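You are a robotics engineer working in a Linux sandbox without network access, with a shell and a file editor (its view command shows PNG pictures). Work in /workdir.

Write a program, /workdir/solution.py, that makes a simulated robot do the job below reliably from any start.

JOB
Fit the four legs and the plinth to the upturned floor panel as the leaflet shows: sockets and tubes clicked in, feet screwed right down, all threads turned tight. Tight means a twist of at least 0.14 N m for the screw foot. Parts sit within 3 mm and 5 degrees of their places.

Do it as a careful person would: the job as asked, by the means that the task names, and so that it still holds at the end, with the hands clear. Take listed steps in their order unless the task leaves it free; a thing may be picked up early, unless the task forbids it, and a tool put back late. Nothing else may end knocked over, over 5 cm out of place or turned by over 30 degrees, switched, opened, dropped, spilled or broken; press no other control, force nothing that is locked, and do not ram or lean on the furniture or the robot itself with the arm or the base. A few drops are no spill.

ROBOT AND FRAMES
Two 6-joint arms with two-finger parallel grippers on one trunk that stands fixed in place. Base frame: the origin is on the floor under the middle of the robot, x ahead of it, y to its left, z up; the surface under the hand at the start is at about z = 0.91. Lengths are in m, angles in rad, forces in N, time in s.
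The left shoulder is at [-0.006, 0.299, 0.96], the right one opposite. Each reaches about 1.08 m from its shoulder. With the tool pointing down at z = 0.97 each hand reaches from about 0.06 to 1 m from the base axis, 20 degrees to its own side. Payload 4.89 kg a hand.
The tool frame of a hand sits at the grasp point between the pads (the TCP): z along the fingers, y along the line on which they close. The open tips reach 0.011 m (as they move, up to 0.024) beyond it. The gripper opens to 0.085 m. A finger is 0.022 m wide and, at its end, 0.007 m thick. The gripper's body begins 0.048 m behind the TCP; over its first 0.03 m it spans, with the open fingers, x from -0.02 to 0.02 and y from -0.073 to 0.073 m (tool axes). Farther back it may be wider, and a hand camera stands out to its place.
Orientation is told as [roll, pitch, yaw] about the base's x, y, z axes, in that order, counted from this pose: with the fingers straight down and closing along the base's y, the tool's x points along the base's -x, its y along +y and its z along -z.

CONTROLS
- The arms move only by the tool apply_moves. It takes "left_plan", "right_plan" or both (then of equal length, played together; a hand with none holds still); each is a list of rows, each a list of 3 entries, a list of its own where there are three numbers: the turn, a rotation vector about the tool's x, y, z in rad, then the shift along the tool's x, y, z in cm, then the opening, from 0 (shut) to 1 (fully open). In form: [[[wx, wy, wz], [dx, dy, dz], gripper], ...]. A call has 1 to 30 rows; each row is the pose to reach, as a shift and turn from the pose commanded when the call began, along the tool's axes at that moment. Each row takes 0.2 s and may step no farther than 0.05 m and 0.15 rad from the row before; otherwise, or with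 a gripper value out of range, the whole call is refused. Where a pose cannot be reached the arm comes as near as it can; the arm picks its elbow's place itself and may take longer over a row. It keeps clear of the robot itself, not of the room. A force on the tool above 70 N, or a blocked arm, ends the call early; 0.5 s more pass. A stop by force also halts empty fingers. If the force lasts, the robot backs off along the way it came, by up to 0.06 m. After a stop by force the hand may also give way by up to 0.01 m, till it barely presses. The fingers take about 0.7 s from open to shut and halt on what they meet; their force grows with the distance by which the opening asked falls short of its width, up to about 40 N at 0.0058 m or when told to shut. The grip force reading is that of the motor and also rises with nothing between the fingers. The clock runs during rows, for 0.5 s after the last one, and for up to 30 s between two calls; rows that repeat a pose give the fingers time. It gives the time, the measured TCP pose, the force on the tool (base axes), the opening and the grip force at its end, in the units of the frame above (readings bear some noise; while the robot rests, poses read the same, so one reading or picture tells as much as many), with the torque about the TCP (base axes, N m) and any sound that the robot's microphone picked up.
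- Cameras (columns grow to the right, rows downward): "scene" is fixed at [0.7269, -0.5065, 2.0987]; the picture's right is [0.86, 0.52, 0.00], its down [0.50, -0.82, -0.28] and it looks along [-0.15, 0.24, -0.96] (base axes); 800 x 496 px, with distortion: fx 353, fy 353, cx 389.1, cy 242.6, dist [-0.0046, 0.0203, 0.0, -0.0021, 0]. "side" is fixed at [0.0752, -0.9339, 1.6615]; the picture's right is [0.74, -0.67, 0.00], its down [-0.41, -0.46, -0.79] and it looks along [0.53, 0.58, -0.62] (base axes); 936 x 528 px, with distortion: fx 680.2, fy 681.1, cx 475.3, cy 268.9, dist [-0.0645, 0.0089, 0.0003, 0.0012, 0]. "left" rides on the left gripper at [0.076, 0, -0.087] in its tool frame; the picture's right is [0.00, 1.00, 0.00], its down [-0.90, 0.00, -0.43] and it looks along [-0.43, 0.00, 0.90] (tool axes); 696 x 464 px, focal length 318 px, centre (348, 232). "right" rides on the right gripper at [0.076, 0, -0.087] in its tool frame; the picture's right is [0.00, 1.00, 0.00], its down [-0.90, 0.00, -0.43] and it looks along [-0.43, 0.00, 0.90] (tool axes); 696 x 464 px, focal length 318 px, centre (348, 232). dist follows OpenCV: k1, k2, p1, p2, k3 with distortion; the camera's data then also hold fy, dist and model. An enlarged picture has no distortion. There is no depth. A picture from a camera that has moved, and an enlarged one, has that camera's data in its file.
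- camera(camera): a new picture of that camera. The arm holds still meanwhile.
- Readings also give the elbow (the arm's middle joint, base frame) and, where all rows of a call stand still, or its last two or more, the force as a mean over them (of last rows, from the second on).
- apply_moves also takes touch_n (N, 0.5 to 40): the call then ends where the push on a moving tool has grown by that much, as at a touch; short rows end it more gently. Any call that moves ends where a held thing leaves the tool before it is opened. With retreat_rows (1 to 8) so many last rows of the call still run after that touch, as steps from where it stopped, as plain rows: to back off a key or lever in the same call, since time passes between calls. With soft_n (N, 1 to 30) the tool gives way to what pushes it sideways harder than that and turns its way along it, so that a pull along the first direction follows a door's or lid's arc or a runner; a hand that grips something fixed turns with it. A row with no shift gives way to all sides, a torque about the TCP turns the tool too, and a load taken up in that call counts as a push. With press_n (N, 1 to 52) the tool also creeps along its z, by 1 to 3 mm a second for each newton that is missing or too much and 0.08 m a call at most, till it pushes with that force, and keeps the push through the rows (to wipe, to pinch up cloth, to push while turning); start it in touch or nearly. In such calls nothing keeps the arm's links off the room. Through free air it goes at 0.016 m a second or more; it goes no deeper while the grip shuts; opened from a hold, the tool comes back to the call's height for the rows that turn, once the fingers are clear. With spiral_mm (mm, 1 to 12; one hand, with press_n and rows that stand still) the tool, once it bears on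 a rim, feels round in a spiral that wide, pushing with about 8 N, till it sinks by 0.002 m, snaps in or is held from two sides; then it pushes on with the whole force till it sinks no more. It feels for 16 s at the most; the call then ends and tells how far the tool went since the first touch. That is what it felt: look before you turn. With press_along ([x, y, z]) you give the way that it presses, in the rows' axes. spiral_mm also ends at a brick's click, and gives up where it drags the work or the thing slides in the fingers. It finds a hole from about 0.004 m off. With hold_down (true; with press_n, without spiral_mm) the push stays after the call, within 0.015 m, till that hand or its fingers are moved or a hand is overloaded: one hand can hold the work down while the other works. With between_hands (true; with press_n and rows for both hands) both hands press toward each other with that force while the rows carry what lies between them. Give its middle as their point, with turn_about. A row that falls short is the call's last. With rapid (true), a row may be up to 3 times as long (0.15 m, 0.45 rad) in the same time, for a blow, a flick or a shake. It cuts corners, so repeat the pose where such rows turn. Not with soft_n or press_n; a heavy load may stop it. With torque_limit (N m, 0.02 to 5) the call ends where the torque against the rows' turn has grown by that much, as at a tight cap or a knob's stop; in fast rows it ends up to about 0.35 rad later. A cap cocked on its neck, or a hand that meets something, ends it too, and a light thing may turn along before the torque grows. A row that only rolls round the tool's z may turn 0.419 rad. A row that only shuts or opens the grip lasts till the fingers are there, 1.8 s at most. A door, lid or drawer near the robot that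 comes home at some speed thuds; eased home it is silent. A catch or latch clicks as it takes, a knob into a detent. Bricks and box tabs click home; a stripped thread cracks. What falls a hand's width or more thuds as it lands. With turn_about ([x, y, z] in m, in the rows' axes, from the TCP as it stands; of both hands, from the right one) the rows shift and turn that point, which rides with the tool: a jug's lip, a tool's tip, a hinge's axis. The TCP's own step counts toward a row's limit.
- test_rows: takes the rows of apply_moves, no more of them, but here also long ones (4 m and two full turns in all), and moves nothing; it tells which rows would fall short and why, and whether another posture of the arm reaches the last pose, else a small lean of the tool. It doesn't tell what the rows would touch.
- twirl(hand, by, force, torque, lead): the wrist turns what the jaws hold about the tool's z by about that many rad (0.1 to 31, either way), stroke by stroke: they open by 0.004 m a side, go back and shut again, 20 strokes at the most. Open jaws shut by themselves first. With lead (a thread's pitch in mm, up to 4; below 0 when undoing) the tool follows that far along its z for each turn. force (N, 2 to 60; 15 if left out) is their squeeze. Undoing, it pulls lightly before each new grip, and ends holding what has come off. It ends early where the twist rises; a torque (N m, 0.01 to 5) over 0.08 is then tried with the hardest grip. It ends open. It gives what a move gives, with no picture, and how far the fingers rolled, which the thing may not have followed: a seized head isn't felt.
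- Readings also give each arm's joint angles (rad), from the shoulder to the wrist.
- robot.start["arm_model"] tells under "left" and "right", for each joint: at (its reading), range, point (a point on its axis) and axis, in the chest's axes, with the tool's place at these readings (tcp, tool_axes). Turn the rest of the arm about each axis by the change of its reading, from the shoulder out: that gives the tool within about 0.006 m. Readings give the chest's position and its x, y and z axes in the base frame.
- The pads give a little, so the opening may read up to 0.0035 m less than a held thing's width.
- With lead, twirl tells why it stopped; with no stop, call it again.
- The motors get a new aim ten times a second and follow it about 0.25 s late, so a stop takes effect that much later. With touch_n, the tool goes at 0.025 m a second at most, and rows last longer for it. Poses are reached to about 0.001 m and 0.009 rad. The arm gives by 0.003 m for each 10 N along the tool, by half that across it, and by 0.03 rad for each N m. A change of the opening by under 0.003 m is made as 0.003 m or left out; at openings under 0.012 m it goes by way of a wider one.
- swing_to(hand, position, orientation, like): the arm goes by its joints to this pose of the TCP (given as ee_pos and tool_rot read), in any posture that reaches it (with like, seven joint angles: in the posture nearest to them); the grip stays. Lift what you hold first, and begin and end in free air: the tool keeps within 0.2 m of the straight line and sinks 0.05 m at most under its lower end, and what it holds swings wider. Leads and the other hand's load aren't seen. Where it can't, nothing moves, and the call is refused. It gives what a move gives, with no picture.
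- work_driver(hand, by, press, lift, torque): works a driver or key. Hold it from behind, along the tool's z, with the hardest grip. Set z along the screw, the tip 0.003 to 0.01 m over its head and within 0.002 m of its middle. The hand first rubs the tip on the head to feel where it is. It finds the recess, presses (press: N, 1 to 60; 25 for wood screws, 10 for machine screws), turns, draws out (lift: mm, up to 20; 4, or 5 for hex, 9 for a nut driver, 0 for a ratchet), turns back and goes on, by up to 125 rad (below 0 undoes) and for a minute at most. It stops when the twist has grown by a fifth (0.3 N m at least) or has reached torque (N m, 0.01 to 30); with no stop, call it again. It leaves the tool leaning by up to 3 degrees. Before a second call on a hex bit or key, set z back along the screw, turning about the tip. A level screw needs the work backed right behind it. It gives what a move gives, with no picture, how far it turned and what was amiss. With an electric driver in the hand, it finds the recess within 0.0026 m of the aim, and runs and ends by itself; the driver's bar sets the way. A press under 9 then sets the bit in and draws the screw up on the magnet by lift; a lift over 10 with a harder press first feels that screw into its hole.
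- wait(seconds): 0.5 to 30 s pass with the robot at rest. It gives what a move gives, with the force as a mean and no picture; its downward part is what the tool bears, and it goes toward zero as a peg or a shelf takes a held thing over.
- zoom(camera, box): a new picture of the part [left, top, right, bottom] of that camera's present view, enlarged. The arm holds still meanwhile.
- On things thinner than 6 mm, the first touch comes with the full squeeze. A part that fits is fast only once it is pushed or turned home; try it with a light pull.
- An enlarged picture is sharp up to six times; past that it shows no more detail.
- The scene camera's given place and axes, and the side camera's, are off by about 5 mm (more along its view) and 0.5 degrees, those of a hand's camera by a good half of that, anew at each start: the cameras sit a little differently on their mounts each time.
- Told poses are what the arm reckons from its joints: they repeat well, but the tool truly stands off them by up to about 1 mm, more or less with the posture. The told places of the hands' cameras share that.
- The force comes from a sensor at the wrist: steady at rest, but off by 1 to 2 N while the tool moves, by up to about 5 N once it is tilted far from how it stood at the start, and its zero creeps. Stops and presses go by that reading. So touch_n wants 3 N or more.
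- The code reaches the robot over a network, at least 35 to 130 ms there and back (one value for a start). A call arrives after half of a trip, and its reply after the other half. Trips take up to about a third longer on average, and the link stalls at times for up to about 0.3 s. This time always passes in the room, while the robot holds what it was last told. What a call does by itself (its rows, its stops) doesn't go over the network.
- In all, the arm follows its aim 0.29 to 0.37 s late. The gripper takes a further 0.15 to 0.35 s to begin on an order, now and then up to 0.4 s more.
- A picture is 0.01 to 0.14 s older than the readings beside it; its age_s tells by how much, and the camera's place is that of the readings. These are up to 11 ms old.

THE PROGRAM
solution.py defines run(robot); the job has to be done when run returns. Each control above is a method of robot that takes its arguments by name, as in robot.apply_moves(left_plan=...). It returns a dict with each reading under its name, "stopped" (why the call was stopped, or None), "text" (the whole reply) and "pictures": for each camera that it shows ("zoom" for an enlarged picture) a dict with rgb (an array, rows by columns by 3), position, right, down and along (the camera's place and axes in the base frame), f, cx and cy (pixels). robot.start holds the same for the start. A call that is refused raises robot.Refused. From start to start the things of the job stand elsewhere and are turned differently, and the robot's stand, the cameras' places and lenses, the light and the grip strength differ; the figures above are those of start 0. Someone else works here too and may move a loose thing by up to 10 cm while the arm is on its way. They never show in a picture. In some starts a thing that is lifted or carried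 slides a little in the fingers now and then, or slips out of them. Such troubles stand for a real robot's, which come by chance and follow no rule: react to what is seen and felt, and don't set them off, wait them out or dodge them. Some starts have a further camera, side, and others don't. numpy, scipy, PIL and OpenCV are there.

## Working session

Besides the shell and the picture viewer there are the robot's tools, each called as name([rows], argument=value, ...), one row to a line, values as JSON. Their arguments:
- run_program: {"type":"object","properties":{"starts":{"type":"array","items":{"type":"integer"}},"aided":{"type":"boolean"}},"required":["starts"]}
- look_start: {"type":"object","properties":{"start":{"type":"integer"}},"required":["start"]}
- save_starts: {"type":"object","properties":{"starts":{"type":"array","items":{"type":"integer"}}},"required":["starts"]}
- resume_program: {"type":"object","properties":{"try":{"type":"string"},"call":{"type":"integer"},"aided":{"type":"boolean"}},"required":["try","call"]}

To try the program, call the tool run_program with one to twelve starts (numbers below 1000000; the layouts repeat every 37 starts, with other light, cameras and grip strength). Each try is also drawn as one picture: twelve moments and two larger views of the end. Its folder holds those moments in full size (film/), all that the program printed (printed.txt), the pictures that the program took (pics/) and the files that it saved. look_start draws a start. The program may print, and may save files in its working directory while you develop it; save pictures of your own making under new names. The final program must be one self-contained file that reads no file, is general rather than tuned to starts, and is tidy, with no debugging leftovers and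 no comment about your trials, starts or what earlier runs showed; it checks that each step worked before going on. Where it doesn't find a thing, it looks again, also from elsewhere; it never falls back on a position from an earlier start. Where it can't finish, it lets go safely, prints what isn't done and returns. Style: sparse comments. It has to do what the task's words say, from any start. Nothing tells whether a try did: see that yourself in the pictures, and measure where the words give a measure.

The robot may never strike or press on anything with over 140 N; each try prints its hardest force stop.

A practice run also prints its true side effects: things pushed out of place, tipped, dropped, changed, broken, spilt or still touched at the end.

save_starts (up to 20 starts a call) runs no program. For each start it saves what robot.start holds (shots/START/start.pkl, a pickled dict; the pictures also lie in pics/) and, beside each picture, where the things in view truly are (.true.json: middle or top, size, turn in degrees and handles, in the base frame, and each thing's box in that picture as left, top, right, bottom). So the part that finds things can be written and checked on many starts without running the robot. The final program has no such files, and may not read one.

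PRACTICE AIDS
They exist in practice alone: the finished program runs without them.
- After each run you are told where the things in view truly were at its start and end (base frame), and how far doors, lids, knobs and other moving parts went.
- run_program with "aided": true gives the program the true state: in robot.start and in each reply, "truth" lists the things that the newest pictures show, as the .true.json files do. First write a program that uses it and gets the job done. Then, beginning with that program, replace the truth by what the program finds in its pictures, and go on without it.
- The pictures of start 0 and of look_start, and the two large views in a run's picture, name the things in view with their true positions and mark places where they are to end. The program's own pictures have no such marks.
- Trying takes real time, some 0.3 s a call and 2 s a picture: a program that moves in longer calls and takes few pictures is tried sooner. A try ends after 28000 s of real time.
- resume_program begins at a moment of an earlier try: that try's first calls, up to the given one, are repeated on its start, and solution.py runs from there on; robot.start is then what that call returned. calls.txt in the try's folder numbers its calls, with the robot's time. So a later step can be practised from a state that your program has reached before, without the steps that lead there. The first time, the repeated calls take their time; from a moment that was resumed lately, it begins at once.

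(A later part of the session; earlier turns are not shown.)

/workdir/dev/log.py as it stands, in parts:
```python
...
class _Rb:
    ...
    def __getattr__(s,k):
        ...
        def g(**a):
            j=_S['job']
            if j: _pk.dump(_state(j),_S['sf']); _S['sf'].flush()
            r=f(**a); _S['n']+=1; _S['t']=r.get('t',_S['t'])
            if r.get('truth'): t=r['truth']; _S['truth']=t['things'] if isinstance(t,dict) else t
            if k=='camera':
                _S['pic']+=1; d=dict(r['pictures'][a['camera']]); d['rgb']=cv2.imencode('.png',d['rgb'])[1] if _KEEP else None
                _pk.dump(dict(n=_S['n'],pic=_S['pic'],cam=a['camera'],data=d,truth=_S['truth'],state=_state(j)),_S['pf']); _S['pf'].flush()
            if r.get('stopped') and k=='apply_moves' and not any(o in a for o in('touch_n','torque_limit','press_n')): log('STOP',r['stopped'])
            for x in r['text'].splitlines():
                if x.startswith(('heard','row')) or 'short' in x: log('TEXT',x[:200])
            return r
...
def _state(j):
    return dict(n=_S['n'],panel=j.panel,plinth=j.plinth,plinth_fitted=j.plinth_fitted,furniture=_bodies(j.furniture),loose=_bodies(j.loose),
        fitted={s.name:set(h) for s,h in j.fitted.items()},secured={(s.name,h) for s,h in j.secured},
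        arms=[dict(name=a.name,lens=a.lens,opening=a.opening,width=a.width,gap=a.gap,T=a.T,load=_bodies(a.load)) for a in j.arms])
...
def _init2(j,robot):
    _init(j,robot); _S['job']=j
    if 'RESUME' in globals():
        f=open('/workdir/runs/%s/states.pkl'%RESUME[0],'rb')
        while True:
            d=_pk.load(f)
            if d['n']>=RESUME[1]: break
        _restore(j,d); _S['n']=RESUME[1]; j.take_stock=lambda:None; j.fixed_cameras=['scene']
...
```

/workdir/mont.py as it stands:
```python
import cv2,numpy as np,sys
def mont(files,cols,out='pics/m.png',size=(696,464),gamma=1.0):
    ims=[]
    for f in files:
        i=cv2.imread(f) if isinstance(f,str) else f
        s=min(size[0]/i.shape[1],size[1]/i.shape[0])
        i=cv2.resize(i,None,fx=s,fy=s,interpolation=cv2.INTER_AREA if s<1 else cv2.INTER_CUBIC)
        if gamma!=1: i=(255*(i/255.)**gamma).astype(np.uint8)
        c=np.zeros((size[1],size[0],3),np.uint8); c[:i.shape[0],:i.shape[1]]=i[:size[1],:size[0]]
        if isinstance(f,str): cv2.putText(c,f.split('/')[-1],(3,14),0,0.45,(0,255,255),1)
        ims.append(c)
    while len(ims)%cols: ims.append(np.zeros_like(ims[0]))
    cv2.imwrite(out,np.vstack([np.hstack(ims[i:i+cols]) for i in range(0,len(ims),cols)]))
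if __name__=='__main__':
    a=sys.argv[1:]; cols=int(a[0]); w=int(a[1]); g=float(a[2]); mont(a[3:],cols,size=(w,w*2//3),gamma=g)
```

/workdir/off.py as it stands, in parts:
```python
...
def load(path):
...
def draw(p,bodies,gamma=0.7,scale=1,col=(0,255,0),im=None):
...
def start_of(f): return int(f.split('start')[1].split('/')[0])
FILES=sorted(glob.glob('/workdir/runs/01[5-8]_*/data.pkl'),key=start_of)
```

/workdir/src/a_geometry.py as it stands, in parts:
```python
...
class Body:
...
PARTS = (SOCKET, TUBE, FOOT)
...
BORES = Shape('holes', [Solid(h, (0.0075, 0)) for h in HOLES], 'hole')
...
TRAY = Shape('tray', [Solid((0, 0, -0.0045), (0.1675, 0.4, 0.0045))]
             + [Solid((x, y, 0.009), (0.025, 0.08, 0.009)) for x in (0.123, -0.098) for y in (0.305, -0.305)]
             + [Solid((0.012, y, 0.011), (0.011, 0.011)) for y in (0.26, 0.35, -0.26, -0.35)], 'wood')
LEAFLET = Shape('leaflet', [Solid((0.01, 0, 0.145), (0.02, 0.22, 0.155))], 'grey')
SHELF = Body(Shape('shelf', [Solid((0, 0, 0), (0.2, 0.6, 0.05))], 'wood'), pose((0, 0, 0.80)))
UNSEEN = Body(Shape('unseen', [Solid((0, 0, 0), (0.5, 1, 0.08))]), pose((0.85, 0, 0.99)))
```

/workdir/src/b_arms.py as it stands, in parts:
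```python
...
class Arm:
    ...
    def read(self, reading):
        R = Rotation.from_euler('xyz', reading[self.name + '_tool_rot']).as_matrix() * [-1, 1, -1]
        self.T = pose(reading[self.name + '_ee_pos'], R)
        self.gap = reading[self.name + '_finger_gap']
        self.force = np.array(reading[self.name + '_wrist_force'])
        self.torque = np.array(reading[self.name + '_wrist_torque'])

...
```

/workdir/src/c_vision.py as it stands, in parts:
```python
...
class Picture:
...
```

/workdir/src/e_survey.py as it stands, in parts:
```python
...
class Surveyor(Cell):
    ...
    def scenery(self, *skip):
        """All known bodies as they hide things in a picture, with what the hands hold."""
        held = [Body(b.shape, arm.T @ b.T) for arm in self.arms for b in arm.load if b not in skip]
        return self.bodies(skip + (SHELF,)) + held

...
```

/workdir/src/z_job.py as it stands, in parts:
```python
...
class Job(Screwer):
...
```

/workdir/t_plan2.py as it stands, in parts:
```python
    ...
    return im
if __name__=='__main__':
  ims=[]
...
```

```bash
cd /workdir && grep -v -e twist -e TEXT runs/017_start4/log.txt | head -120 | cut -c1-140; grep -m2 twist runs/017_start2/log.txt; grep -B4 '!!' runs/017_start1/log.txt | head -20 | cut -c1-140
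```

```text
  92.9 #50 p24 inspect socket 0.86 [0.19, 0.3, -0.36] ERR [0.1, -1.2, -0.4] tilt 45.2/47
  92.9 #50 p24 plan 0.87 45.2 0.0 [42.0, 0.0, 16.0, 0.0]
  96.7 #52 p25 before 0.86 [-0.2, 1.0, 3.0]
 101.5 #54 p25 gripped 42.8
 107.3 #57 p26 in hand 0.86 [1.67, -0.9, -1.32] [-0.06, -0.96, 0.0] ERR [-1.3, -0.6, 0.4] tilt 1.1/2
 107.3 #57 p26 panel 0.83 [-0.38, 0.07] PERR [-0.7, -0.5]
 107.3 #57 p26 target 0.75 [-0.0, -0.4] PERR [-1.0, -0.5]
 111.1 #59 p26 lowered 2.55 [-1.0, 0.9, 0.4] stopped=stopped in row 11 (left hand): the force on the tool changed by as much as was asked; t
 112.4 #60 p26 press 25 [-3.8, 2.1, 14.4] 968.5
 113.8 #61 p26 press 40 [-8.7, 5.5, 30.3] 966.6 sounds=heard: snap
 126.7 #69 p28 inspect socket 0.83 [-0.16, 0.0, 0.24] ERR [-0.5, -0.5, -0.5] tilt 1.5/0
 126.7 #69 p28 plan 0.36 1.54 0.0 [42.0, 0.0, 16.0, 0.0]
 129.1 #71 p29 before 0.9 [0.06, 1.72, 2.65]
 133.9 #73 p29 gripped 42.8
 138.6 #76 p30 in hand 0.86 [2.64, -0.47, -0.85] [0.07, -0.88, -0.01] ERR [-0.6, -1.2, -0.3] tilt 1.1/2
 138.6 #76 p30 panel 0.79 [0.69, -0.65] PERR [-1.8, -0.7]
 138.6 #76 p30 target 0.7 [0.03, 0.58] PERR [-1.1, -1.3]
 142.4 #78 p30 lowered 2.09 [-1.2, 0.6, 1.8] stopped=stopped in row 11 (right hand): the force on the tool changed by as much as was asked; 
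 143.7 #79 p30 press 25 [-2.8, -0.9, 15.5] 968.2
 145.0 #80 p30 press 40 [-7.1, -2.1, 30.2] 967.0 sounds=heard: snap
 154.7 #87 p32 inspect socket 0.8 [-0.38, 0.53, 0.12] ERR [-0.4, -0.5, -0.3] tilt 1.2/0
 154.7 #87 p32 plan 0.36 1.16 0.0 [42.0, 0.0, 16.0, 0.0]
 159.3 #89 p33 before 0.87 [0.11, -1.59, 2.47]
 164.1 #91 p33 gripped 42.1
 168.6 #94 p34 in hand 0.83 [2.49, -0.8, -0.79] [-0.1, -3.2, -0.0] ERR [-0.7, -0.9, 0.8] tilt 3.4/1
 168.6 #94 p34 panel 0.74 [-0.61, -0.42] PERR [-1.1, -0.8]
 168.6 #94 p34 target 0.72 [1.36, 0.74] PERR [-1.7, -1.2]
 172.6 #96 p34 lowered 2.14 [-0.6, -0.2, 1.1] stopped=stopped in row 12 (right hand): the force on the tool changed by as much as was asked;
 173.9 #97 p34 press 25 [-4.2, -1.5, 16.8] 968.4
 175.2 #98 p34 press 40 [-6.9, -2.7, 31.3] 966.6 sounds=heard: snap
 188.6 #106 p36 inspect socket 0.71 [-0.69, 0.14, -0.96] ERR [0.0, -0.6, -0.4] tilt 44.9/47
 188.6 #106 p36 plan 0.82 10.7 -34.3 [42.5, -6.1, 20.0, -0.2]
 191.2 #108 p37 before 0.78 [-4.3, 0.3, 6.2]
 191.2 #108 !! Trying again: a socket was moved.
 214.8 #121 p43 inspect socket 0.68 [-0.02, -0.7, 2.15] ERR [-0.1, -0.9, 0.9] tilt 45.3/47
 214.8 #121 p43 plan 0.84 13.3 -32.0 [42.6, -6.8, 20.0, 0.3]
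 217.5 #123 p44 before 0.75 [-1.93, 0.03, 1.59]
 222.5 #125 p44 gripped 42.5
 225.9 #128 p45 in hand 0.87 [1.05, -0.61, 0.12] [0.01, -1.45, 0.0] ERR [-0.2, -1.1, 2.2] tilt 1.5/1
 225.9 #128 p45 panel 0.83 [-0.47, 0.95] PERR [-0.7, -0.6]
 225.9 #128 p45 target 0.7 [0.91, -0.64] PERR [-1.1, 0.3]
 229.8 #130 p45 lowered 2.95 [0.2, 0.8, 1.3] stopped=stopped in row 10 (left hand): the force on the tool changed by as much as was asked; t
 231.1 #131 p45 press 25 [0.0, 0.6, 19.3] 971.4
 232.4 #132 p45 press 40 [4.9, 0.9, 32.5] 969.9 sounds=heard: snap
 242.7 #139 p47 inspect tube 0.75 [0.09, -0.76, -0.69] ERR [0.4, -1.0, 0.2] tilt 89.8/90
 242.7 #139 p47 plan 2.41 15.4 80.0 [96.0, 17.2, 16.0, -1.0]
 247.7 #141 p48 before 0.78 [-0.41, -0.62, 1.54]
 252.7 #143 p48 gripped 32.4
 259.5 #146 p49 in hand 0.6 [-0.11, -0.22, 1.47] [0.0, 8.5, -0.1] ERR [-1.2, -5.4, -1.5] tilt 8.6/0
 259.5 #146 p49 panel 0 [0.0, 0.0] PERR [0.0, -0.8]
 259.5 #146 p49 target 0 [0.0, 0.0] PERR [0.0, -0.8]
 274.5 #152 p51 panel 0.25 [-0.29, 2.76] PERR [-3.0, -3.8]
 274.5 #152 !! Trying again: the tube cannot be set in as it is held.
 318.9 #172 p57 inspect tube 0.77 [-0.12, 0.26, 0.29] ERR [-0.9, -1.0, -1.1] tilt 0.5/0
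 318.9 #172 p57 plan 0.09 0.54 0.0 [77.0, 0.0, 16.0, 0.0]
 322.3 #174 p58 before 0.82 [1.5, 2.0, 4.1]
 326.6 #176 p58 gripped 35.6
 326.6 #176 !! Trying again: a tube was not gripped.
 335.8 #182 p60 inspect tube 0.69 [0.91, -0.38, 0.26] ERR [0.0, -0.2, -0.4] tilt 88.8/90
 335.8 #182 p60 plan 1.8 11.2 -77.7 [56.8, -14.5, 16.0, -0.3]
 338.7 #184 p61 before 0.39 [-0.18, -0.12, 0.47]
 341.4 #185 !! Trying again: a tube could not be reached.
 353.1 #191 p63 inspect tube 0.79 [0.25, -0.77, -0.54] ERR [-0.1, -0.7, 0.8] tilt 90.0/90
 353.1 #191 p63 plan 1.3 10.3 -79.8 [107.3, -13.9, 20.0, 0.1]
 358.2 #193 p64 before 0.8 [-0.7, 3.0, 2.4]
 363.4 #195 p64 gripped 31.7
 370.0 #198 p65 in hand 0.81 [2.7, -0.4, -3.3] [0.12, 0.99, 0.28] ERR [2.1, 1.1, 3.5] tilt 1.2/1
 370.0 #198 p65 panel 0.74 [1.37, 1.68] PERR [-3.0, -3.8]
 370.0 #198 p65 target 0.59 [1.95, 1.69] PERR [-1.6, -2.1]
 372.8 #200 p65 lowered 27.5 [0.0, 0.3, -0.1] stopped=stopped in row 6 (left hand): the force on the tool changed by as much as was asked; t
 376.7 #201 p65 spiral [1.0, 0.6, 4.4] [0.5, -0.3, 3.0]
 377.8 #202 p65 press 25 [2.2, 0.5, 17.3] 1050.9
 378.9 #203 p65 press 40 [6.4, 1.5, 28.3] 1050.1 sounds=heard: snap
 394.1 #211 p67 inspect tube 0.88 [-0.2, -0.33, -0.14] ERR [0.6, -0.4, 0.7] tilt 90.4/90
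 394.1 #211 p67 plan 1.2 0.55 -90.2 [91.8, -13.4, 20.0, 0.2]
 401.8 #214 p68 before 0.84 [0.7, -0.76, 0.98]
 406.7 #216 p68 gripped 31.3
 415.1 #220 p69 in hand 0.79 [0.97, -0.07, -2.98] [0.0, 1.35, -0.05] ERR [2.1, -3.5, 1.6] tilt 1.3/0
 415.1 #220 p69 panel 0.72 [0.06, 0.94] PERR [2.3, 0.2]
 415.1 #220 p69 target 0 [0.0, 0.0] PERR [2.4, 1.2]
 420.9 #224 p71 panel 0.71 [4.2, -0.8] PERR [-6.6, 1.2]
 422.0 #226 p72 in hand 0.81 [-1.96, -0.05, 2.1] [-0.01, -2.23, -0.09] ERR [2.0, -3.2, -0.5] tilt 2.3/1
 422.0 #226 p72 panel 0.69 [4.6, 0.2] PERR [-2.4, 0.4]
 422.0 #226 p72 target 0 [0.0, 0.0] PERR [2.2, 0.6]
 425.3 #230 p74 panel 0.73 [-1.59, -0.18] PERR [-0.8, 0.6]
 426.3 #232 p75 in hand 0.77 [0.39, 0.02, -0.83] [0.0, 1.04, 0.08] ERR [2.1, -3.4, 0.6] tilt 1.4/2
 426.3 #232 p75 panel 0.69 [4.0, 1.1] PERR [-2.4, 0.4]
 426.3 #232 p75 target 0 [0.0, 0.0] PERR [1.6, 1.5]
 430.5 #236 p77 panel 0.71 [1.92, 1.78] PERR [-4.4, -1.5]
 433.4 #238 p77 lowered 26.4 [-0.4, 0.4, 1.6] stopped=stopped in row 7 (right hand): the force on the tool changed by as much as was asked; 
 442.2 #239 p77 spiral [3.9, -3.0, 1.7] [-0.3, 0.1, 2.0]
 443.3 #240 p77 press 25 [1.1, -0.7, 14.4] 1036.9
 444.4 #241 p77 press 40 [3.6, -1.8, 29.7] 1035.8 sounds=heard: snap
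 469.8 #257 p83 inspect tube 0.81 [-0.05, -0.61, 1.03] ERR [-0.9, -0.6, 0.5] tilt 87.8/90
 469.8 #257 p83 plan 2.14 11.0 76.9 [56.7, 14.5, 16.0, 0.4]
 477.5 #260 p84 before 0.89 [0.27, 0.27, -0.4]
 480.3 #261 !! Trying again: a tube could not be reached.
 488.3 #266 p86 inspect tube 0.74 [-0.57, -0.66, 0.02] ERR [-0.6, -1.5, -1.2] tilt 0.8/0
 488.3 #266 p86 plan 0.09 0.79 0.0 [69.0, 0.0, 16.0, 0.0]
 498.8 #269 p87 before 0.81 [3.0, 1.9, 4.1]
 503.8 #271 p87 gripped 42.8
 503.8 #271 !! Trying again: a tube was not gripped.
 525.0 #285 p93 inspect tube 0.8 [0.01, 0.69, 0.64] ERR [0.0, -1.0, -0.6] tilt 0.5/0
 525.0 #285 p93 plan 0.09 0.51 0.0 [77.0, 0.0, 16.0, 0.0]
 531.7 #288 p94 before 0.8 [0.8, -1.85, 2.9]
 536.7 #290 p94 gripped 36.7
 536.7 #290 !! Trying again: a tube was not gripped.
 547.4 #296 p96 inspect tube 0.78 [0.24, 0.1, 0.65] ERR [-0.4, -0.2, 0.0] tilt 89.1/90
 547.4 #296 p96 plan 1.73 12.5 -76.7 [57.5, -13.2, 16.0, -0.0]
 550.6 #298 p97 before 0.75 [-0.8, 3.3, 4.8]
 555.5 #300 p97 gripped 31.7
 562.0 #303 p98 in hand 0.72 [1.53, -0.18, -1.66] [0.09, 0.3, 0.2] ERR [1.7, 1.0, 2.3] tilt 0.6/1
 562.0 #303 p98 panel 0 [0.0, 0.0] PERR [1.4, -2.7]
 562.0 #303 p98 target 0.71 [-0.72, 2.88] PERR [1.4, -2.7]
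 567.5 #305 p98 lowered 3.6 [0.2, -0.5, 0.9] stopped=stopped in row 19 (right hand): the force on the tool changed by as much as was asked; 
 568.6 #306 p98 press 25 [3.3, 1.5, 17.1] 1001.8
 569.7 #307 p98 press 40 [8.1, 5.5, 28.6] 1001.0 sounds=heard: snap
 592.8 #322 p104 inspect tube 0.85 [-0.02, -0.15, 1.43] ERR [-0.4, -0.1, 0.9] tilt 90.2/90
 592.8 #322 p104 plan 1.39 17.3 72.9 [109.5, 15.1, 20.0, -0.1]
 596.4 #324 p105 before 0.85 [-0.45, -0.82, 2.2]
 586.5 #295 p76 twist -0.03 [-0.11, 0.01, -0.09] [-0.5, -0.1, 1.9] [2.2, -0.0, 4.6] stopped=stopped in row 7 (right hand): the torque grew by the amount asked; the commanded pose is now the measured one
 592.0 #299 p76 twist 0.0 [-0.15, 0.01, -0.05] [-0.3, 0.1, 1.3] [0.18, -0.01, 0.03] stopped=stopped in row 3 (right hand): the torque grew by the amount asked; the commanded pose is now the measured one
  94.0 #50 p24 inspect socket 0.85 [-0.75, -0.41, 0.14] ERR [-0.1, -0.5, -0.5] tilt 1.5/0
  94.0 #50 p24 plan 0.35 1.48 0.0 [42.0, 0.0, 16.0, 0.0]
  95.8 #52 p25 before 0.13 [1.03, 0.41, -1.63]
  95.8 #52 !! Trying again: a socket was moved.
--
 419.9 #218 p67 inspect tube 0.8 [0.52, 0.26, 0.2] ERR [0.2, 1.3, 1.2] tilt 88.4/90
 419.9 #218 p67 plan 1.7 11.1 -99.5 [71.2, -11.6, 16.0, 0.1]
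 423.2 #220 p68 before 0.85 [0.28, -1.99, -0.59]
 428.0 #222 p68 gripped 31.6
 429.4 #223 !! Trying again: the tube cannot be set in as it is held.
--
2057.4 #1078 p127 twist -0.05 [-0.18, 0.01, -0.08] [0.4, 0.7, 0.0] [-0.0, -0.0, 3.0] stopped=stopped in row 4 (left hand): the torque grew b
2063.1 #1082 p127 twist -0.04 [-0.21, 0.01, -0.09] [0.6, 1.1, 0.2] [0.11, 0.0, 1.84] stopped=stopped in row 3 (left hand): the torque grew b
2068.9 #1086 p127 twist -0.13 [-0.17, -0.01, -0.04] [1.2, 1.2, 0.1] [0.11, 0.12, 2.35] stopped=stopped in row 4 (left hand): the torque grew
2074.4 #1090 p127 twist -0.25 [-0.18, -0.04, 0.03] [0.8, 1.8, 1.0] [0.23, 0.0, 1.15] stopped=stopped in row 3 (left hand): the torque grew b
2085.3 #1096 !! Traceback (most recent call last):
--
  File "solution.py", line 1486, in persist
    raise Mishap('too many tries')
<run_path>.Mishap: too many tries
```

```bash
cd /workdir && cat > rv.py <<'EOF'
# view logged pictures with the model drawn in:  rv.py run pic pic ...   (state at the next call is drawn)
from off import *
import sys
def stream(f):
    f=open(f,'rb'); out=[]
    while True:
        try: out.append(pickle.load(f))
        except EOFError: return out
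ALL={s.name:s for s in PARTS+(TRAY,LEAFLET,SHELF.shape,UNSEEN.shape)}
def log(*a,**k): pass
class Rb:
    start={'pictures':{}}
for n,y in (('left',.56),('right',-.56)):
    Rb.start.update({n+'_tool_rot':[0,0,0],n+'_ee_pos':[.36,y,1.26],n+'_finger_gap':.085,n+'_wrist_force':[0,0,0],n+'_wrist_torque':[0,0,0]})
def mk(l):
    out=[]
    for n,T,sc in l: b=Body(ALL[n],T); b.score=sc; out.append(b)
    return out
def job_of(d):
    j=Job(Rb); j.panel,j.plinth,j.plinth_fitted=d['panel'],d['plinth'],d['plinth_fitted']; j.furniture=[SHELF]+mk(d['furniture'][1:]); j.loose=mk(d['loose'])
    j.fitted={ALL[n]:h for n,h in d['fitted'].items()}; j.secured={(ALL[n],h) for n,h in d['secured']}
    for a,e in zip(j.arms,d['arms']): a.lens,a.opening,a.width,a.load,a.T,a.gap=e['lens'],e['opening'],e['width'],mk(e['load']),e['T'],e['gap']
    return j
class Run:
    def __init__(s,name):
        s.dir=glob.glob('/workdir/runs/'+name+'*')[0] if not glob.glob('/workdir/runs/'+name) else '/workdir/runs/'+name
        s.pics={p['pic']:p for p in stream(s.dir+'/pics.pkl')}; s.states={d['n']:d for d in stream(s.dir+'/states.pkl')}
    def pic(s,k,j=None):
        e=s.pics[k]; j0=job_of(e['state']); d=dict(e['data']); d['rgb']=cv2.imdecode(d['rgb'],1)
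        a=[a for a in j0.arms if a.name==e['cam']]
        p=Picture(d,a[0] if a else None)
        if a and hasattr(j0,'mask_other'): j0.mask_other(p,a[0])
        return p
    def before(s,k): return job_of(s.pics[k]['state'])
    def after(s,k): return job_of(s.states.get(s.pics[k]['n'],s.pics[k]['state']))
if __name__=='__main__':
    r=Run(sys.argv[1]); ims=[]
    for k in map(int,sys.argv[2:]):
        p=r.pic(k); j=r.after(k)
        im=draw(p,[b for b in j.scenery() if b.shape.name not in('unseen','leaflet')]+([Body(BORES,j.panel)] if j.panel is not None else []),gamma=.6,scale=1.15)
        m=cv2.resize(p.fingers,im.shape[1::-1],interpolation=0); im[(m>0)&(cv2.erode(m,np.ones((3,3)))==0)]=(0,0,255)
        cv2.putText(im,str(k),(5,25),0,.9,(0,255,255),2); ims.append(im)
    mont(ims,2 if len(ims)<7 else 3,size=(800,533) if len(ims)<7 else (600,400))
EOF
python3 rv.py 017_start0 24 25 26 27
```

```text
(no output)
```

View /workdir/pics/m.png

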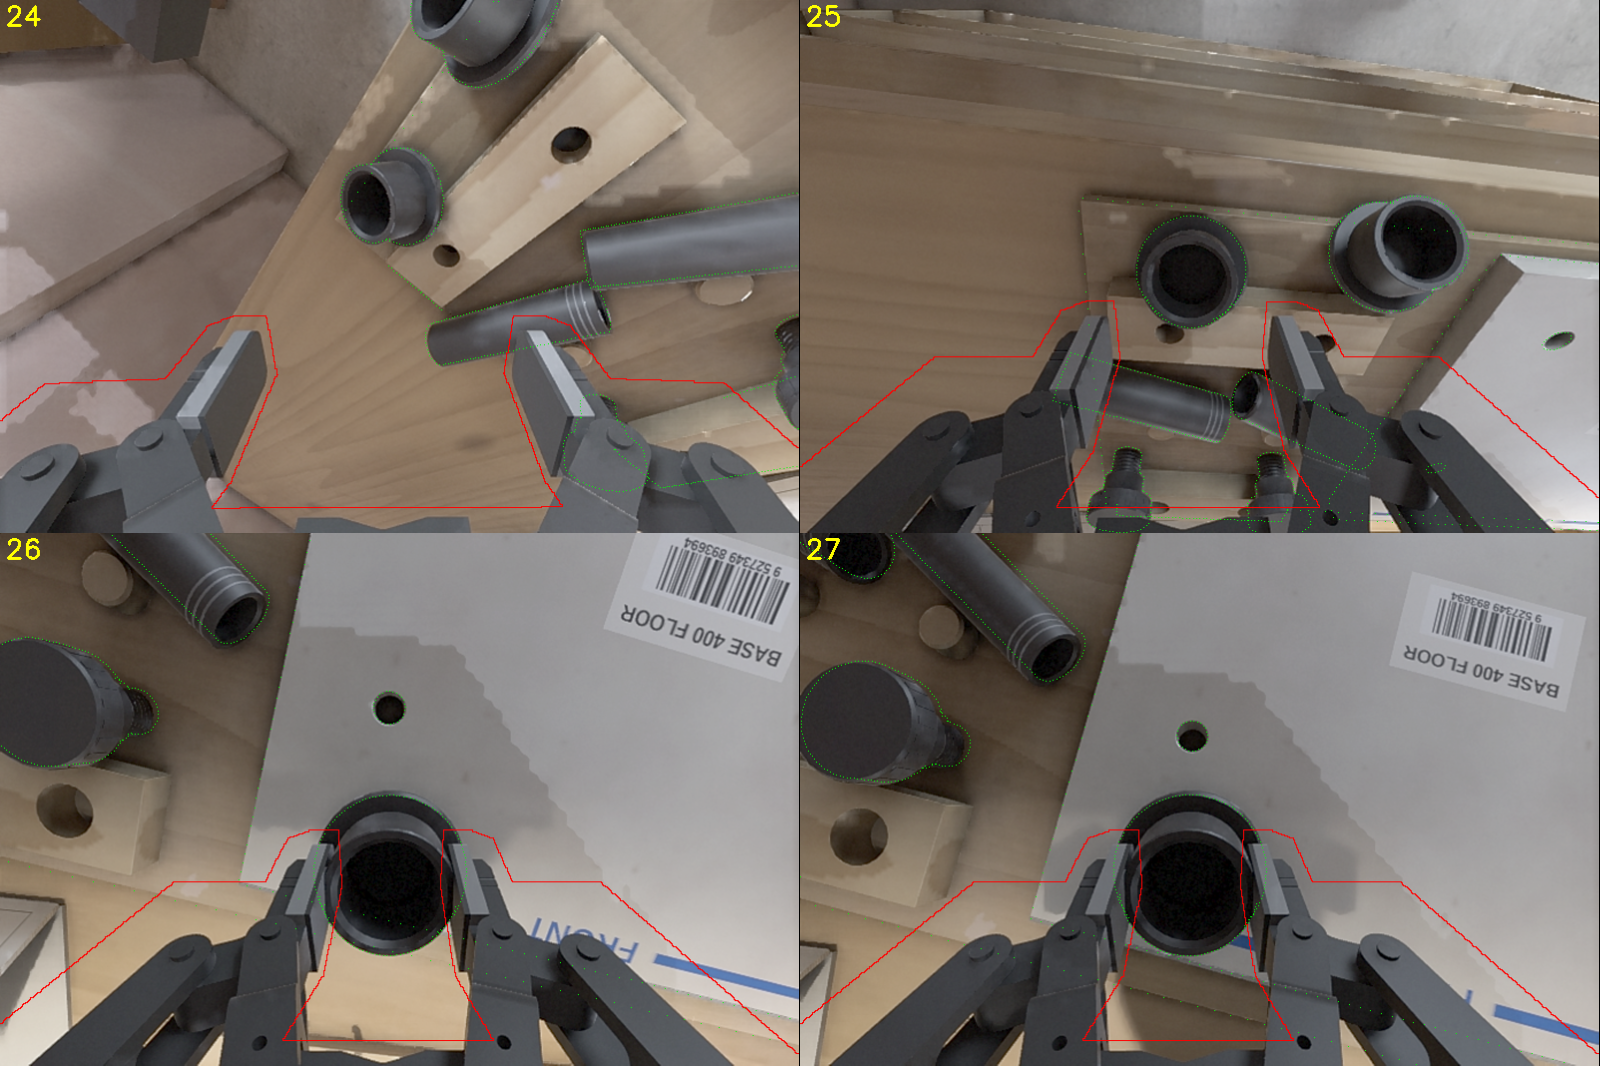

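```bash
cd /workdir && python3 rv.py 017_start4 60 61 84 87 49 69; grep -n -E '^ *(18[3-6]|26[0-2]|27[01])' runs/017_start4/calls.txt | cut -c1-260
```

```text
183:183 338.7 s apply_moves
184:184 338.7 s camera
185:185 341.4 s apply_moves
186:186 343.7 s apply_moves
260:260 477.5 s camera
261:261 480.3 s apply_moves
262:262 482.6 s apply_moves
270:270 501.6 s apply_moves
271:271 503.8 s apply_moves
```

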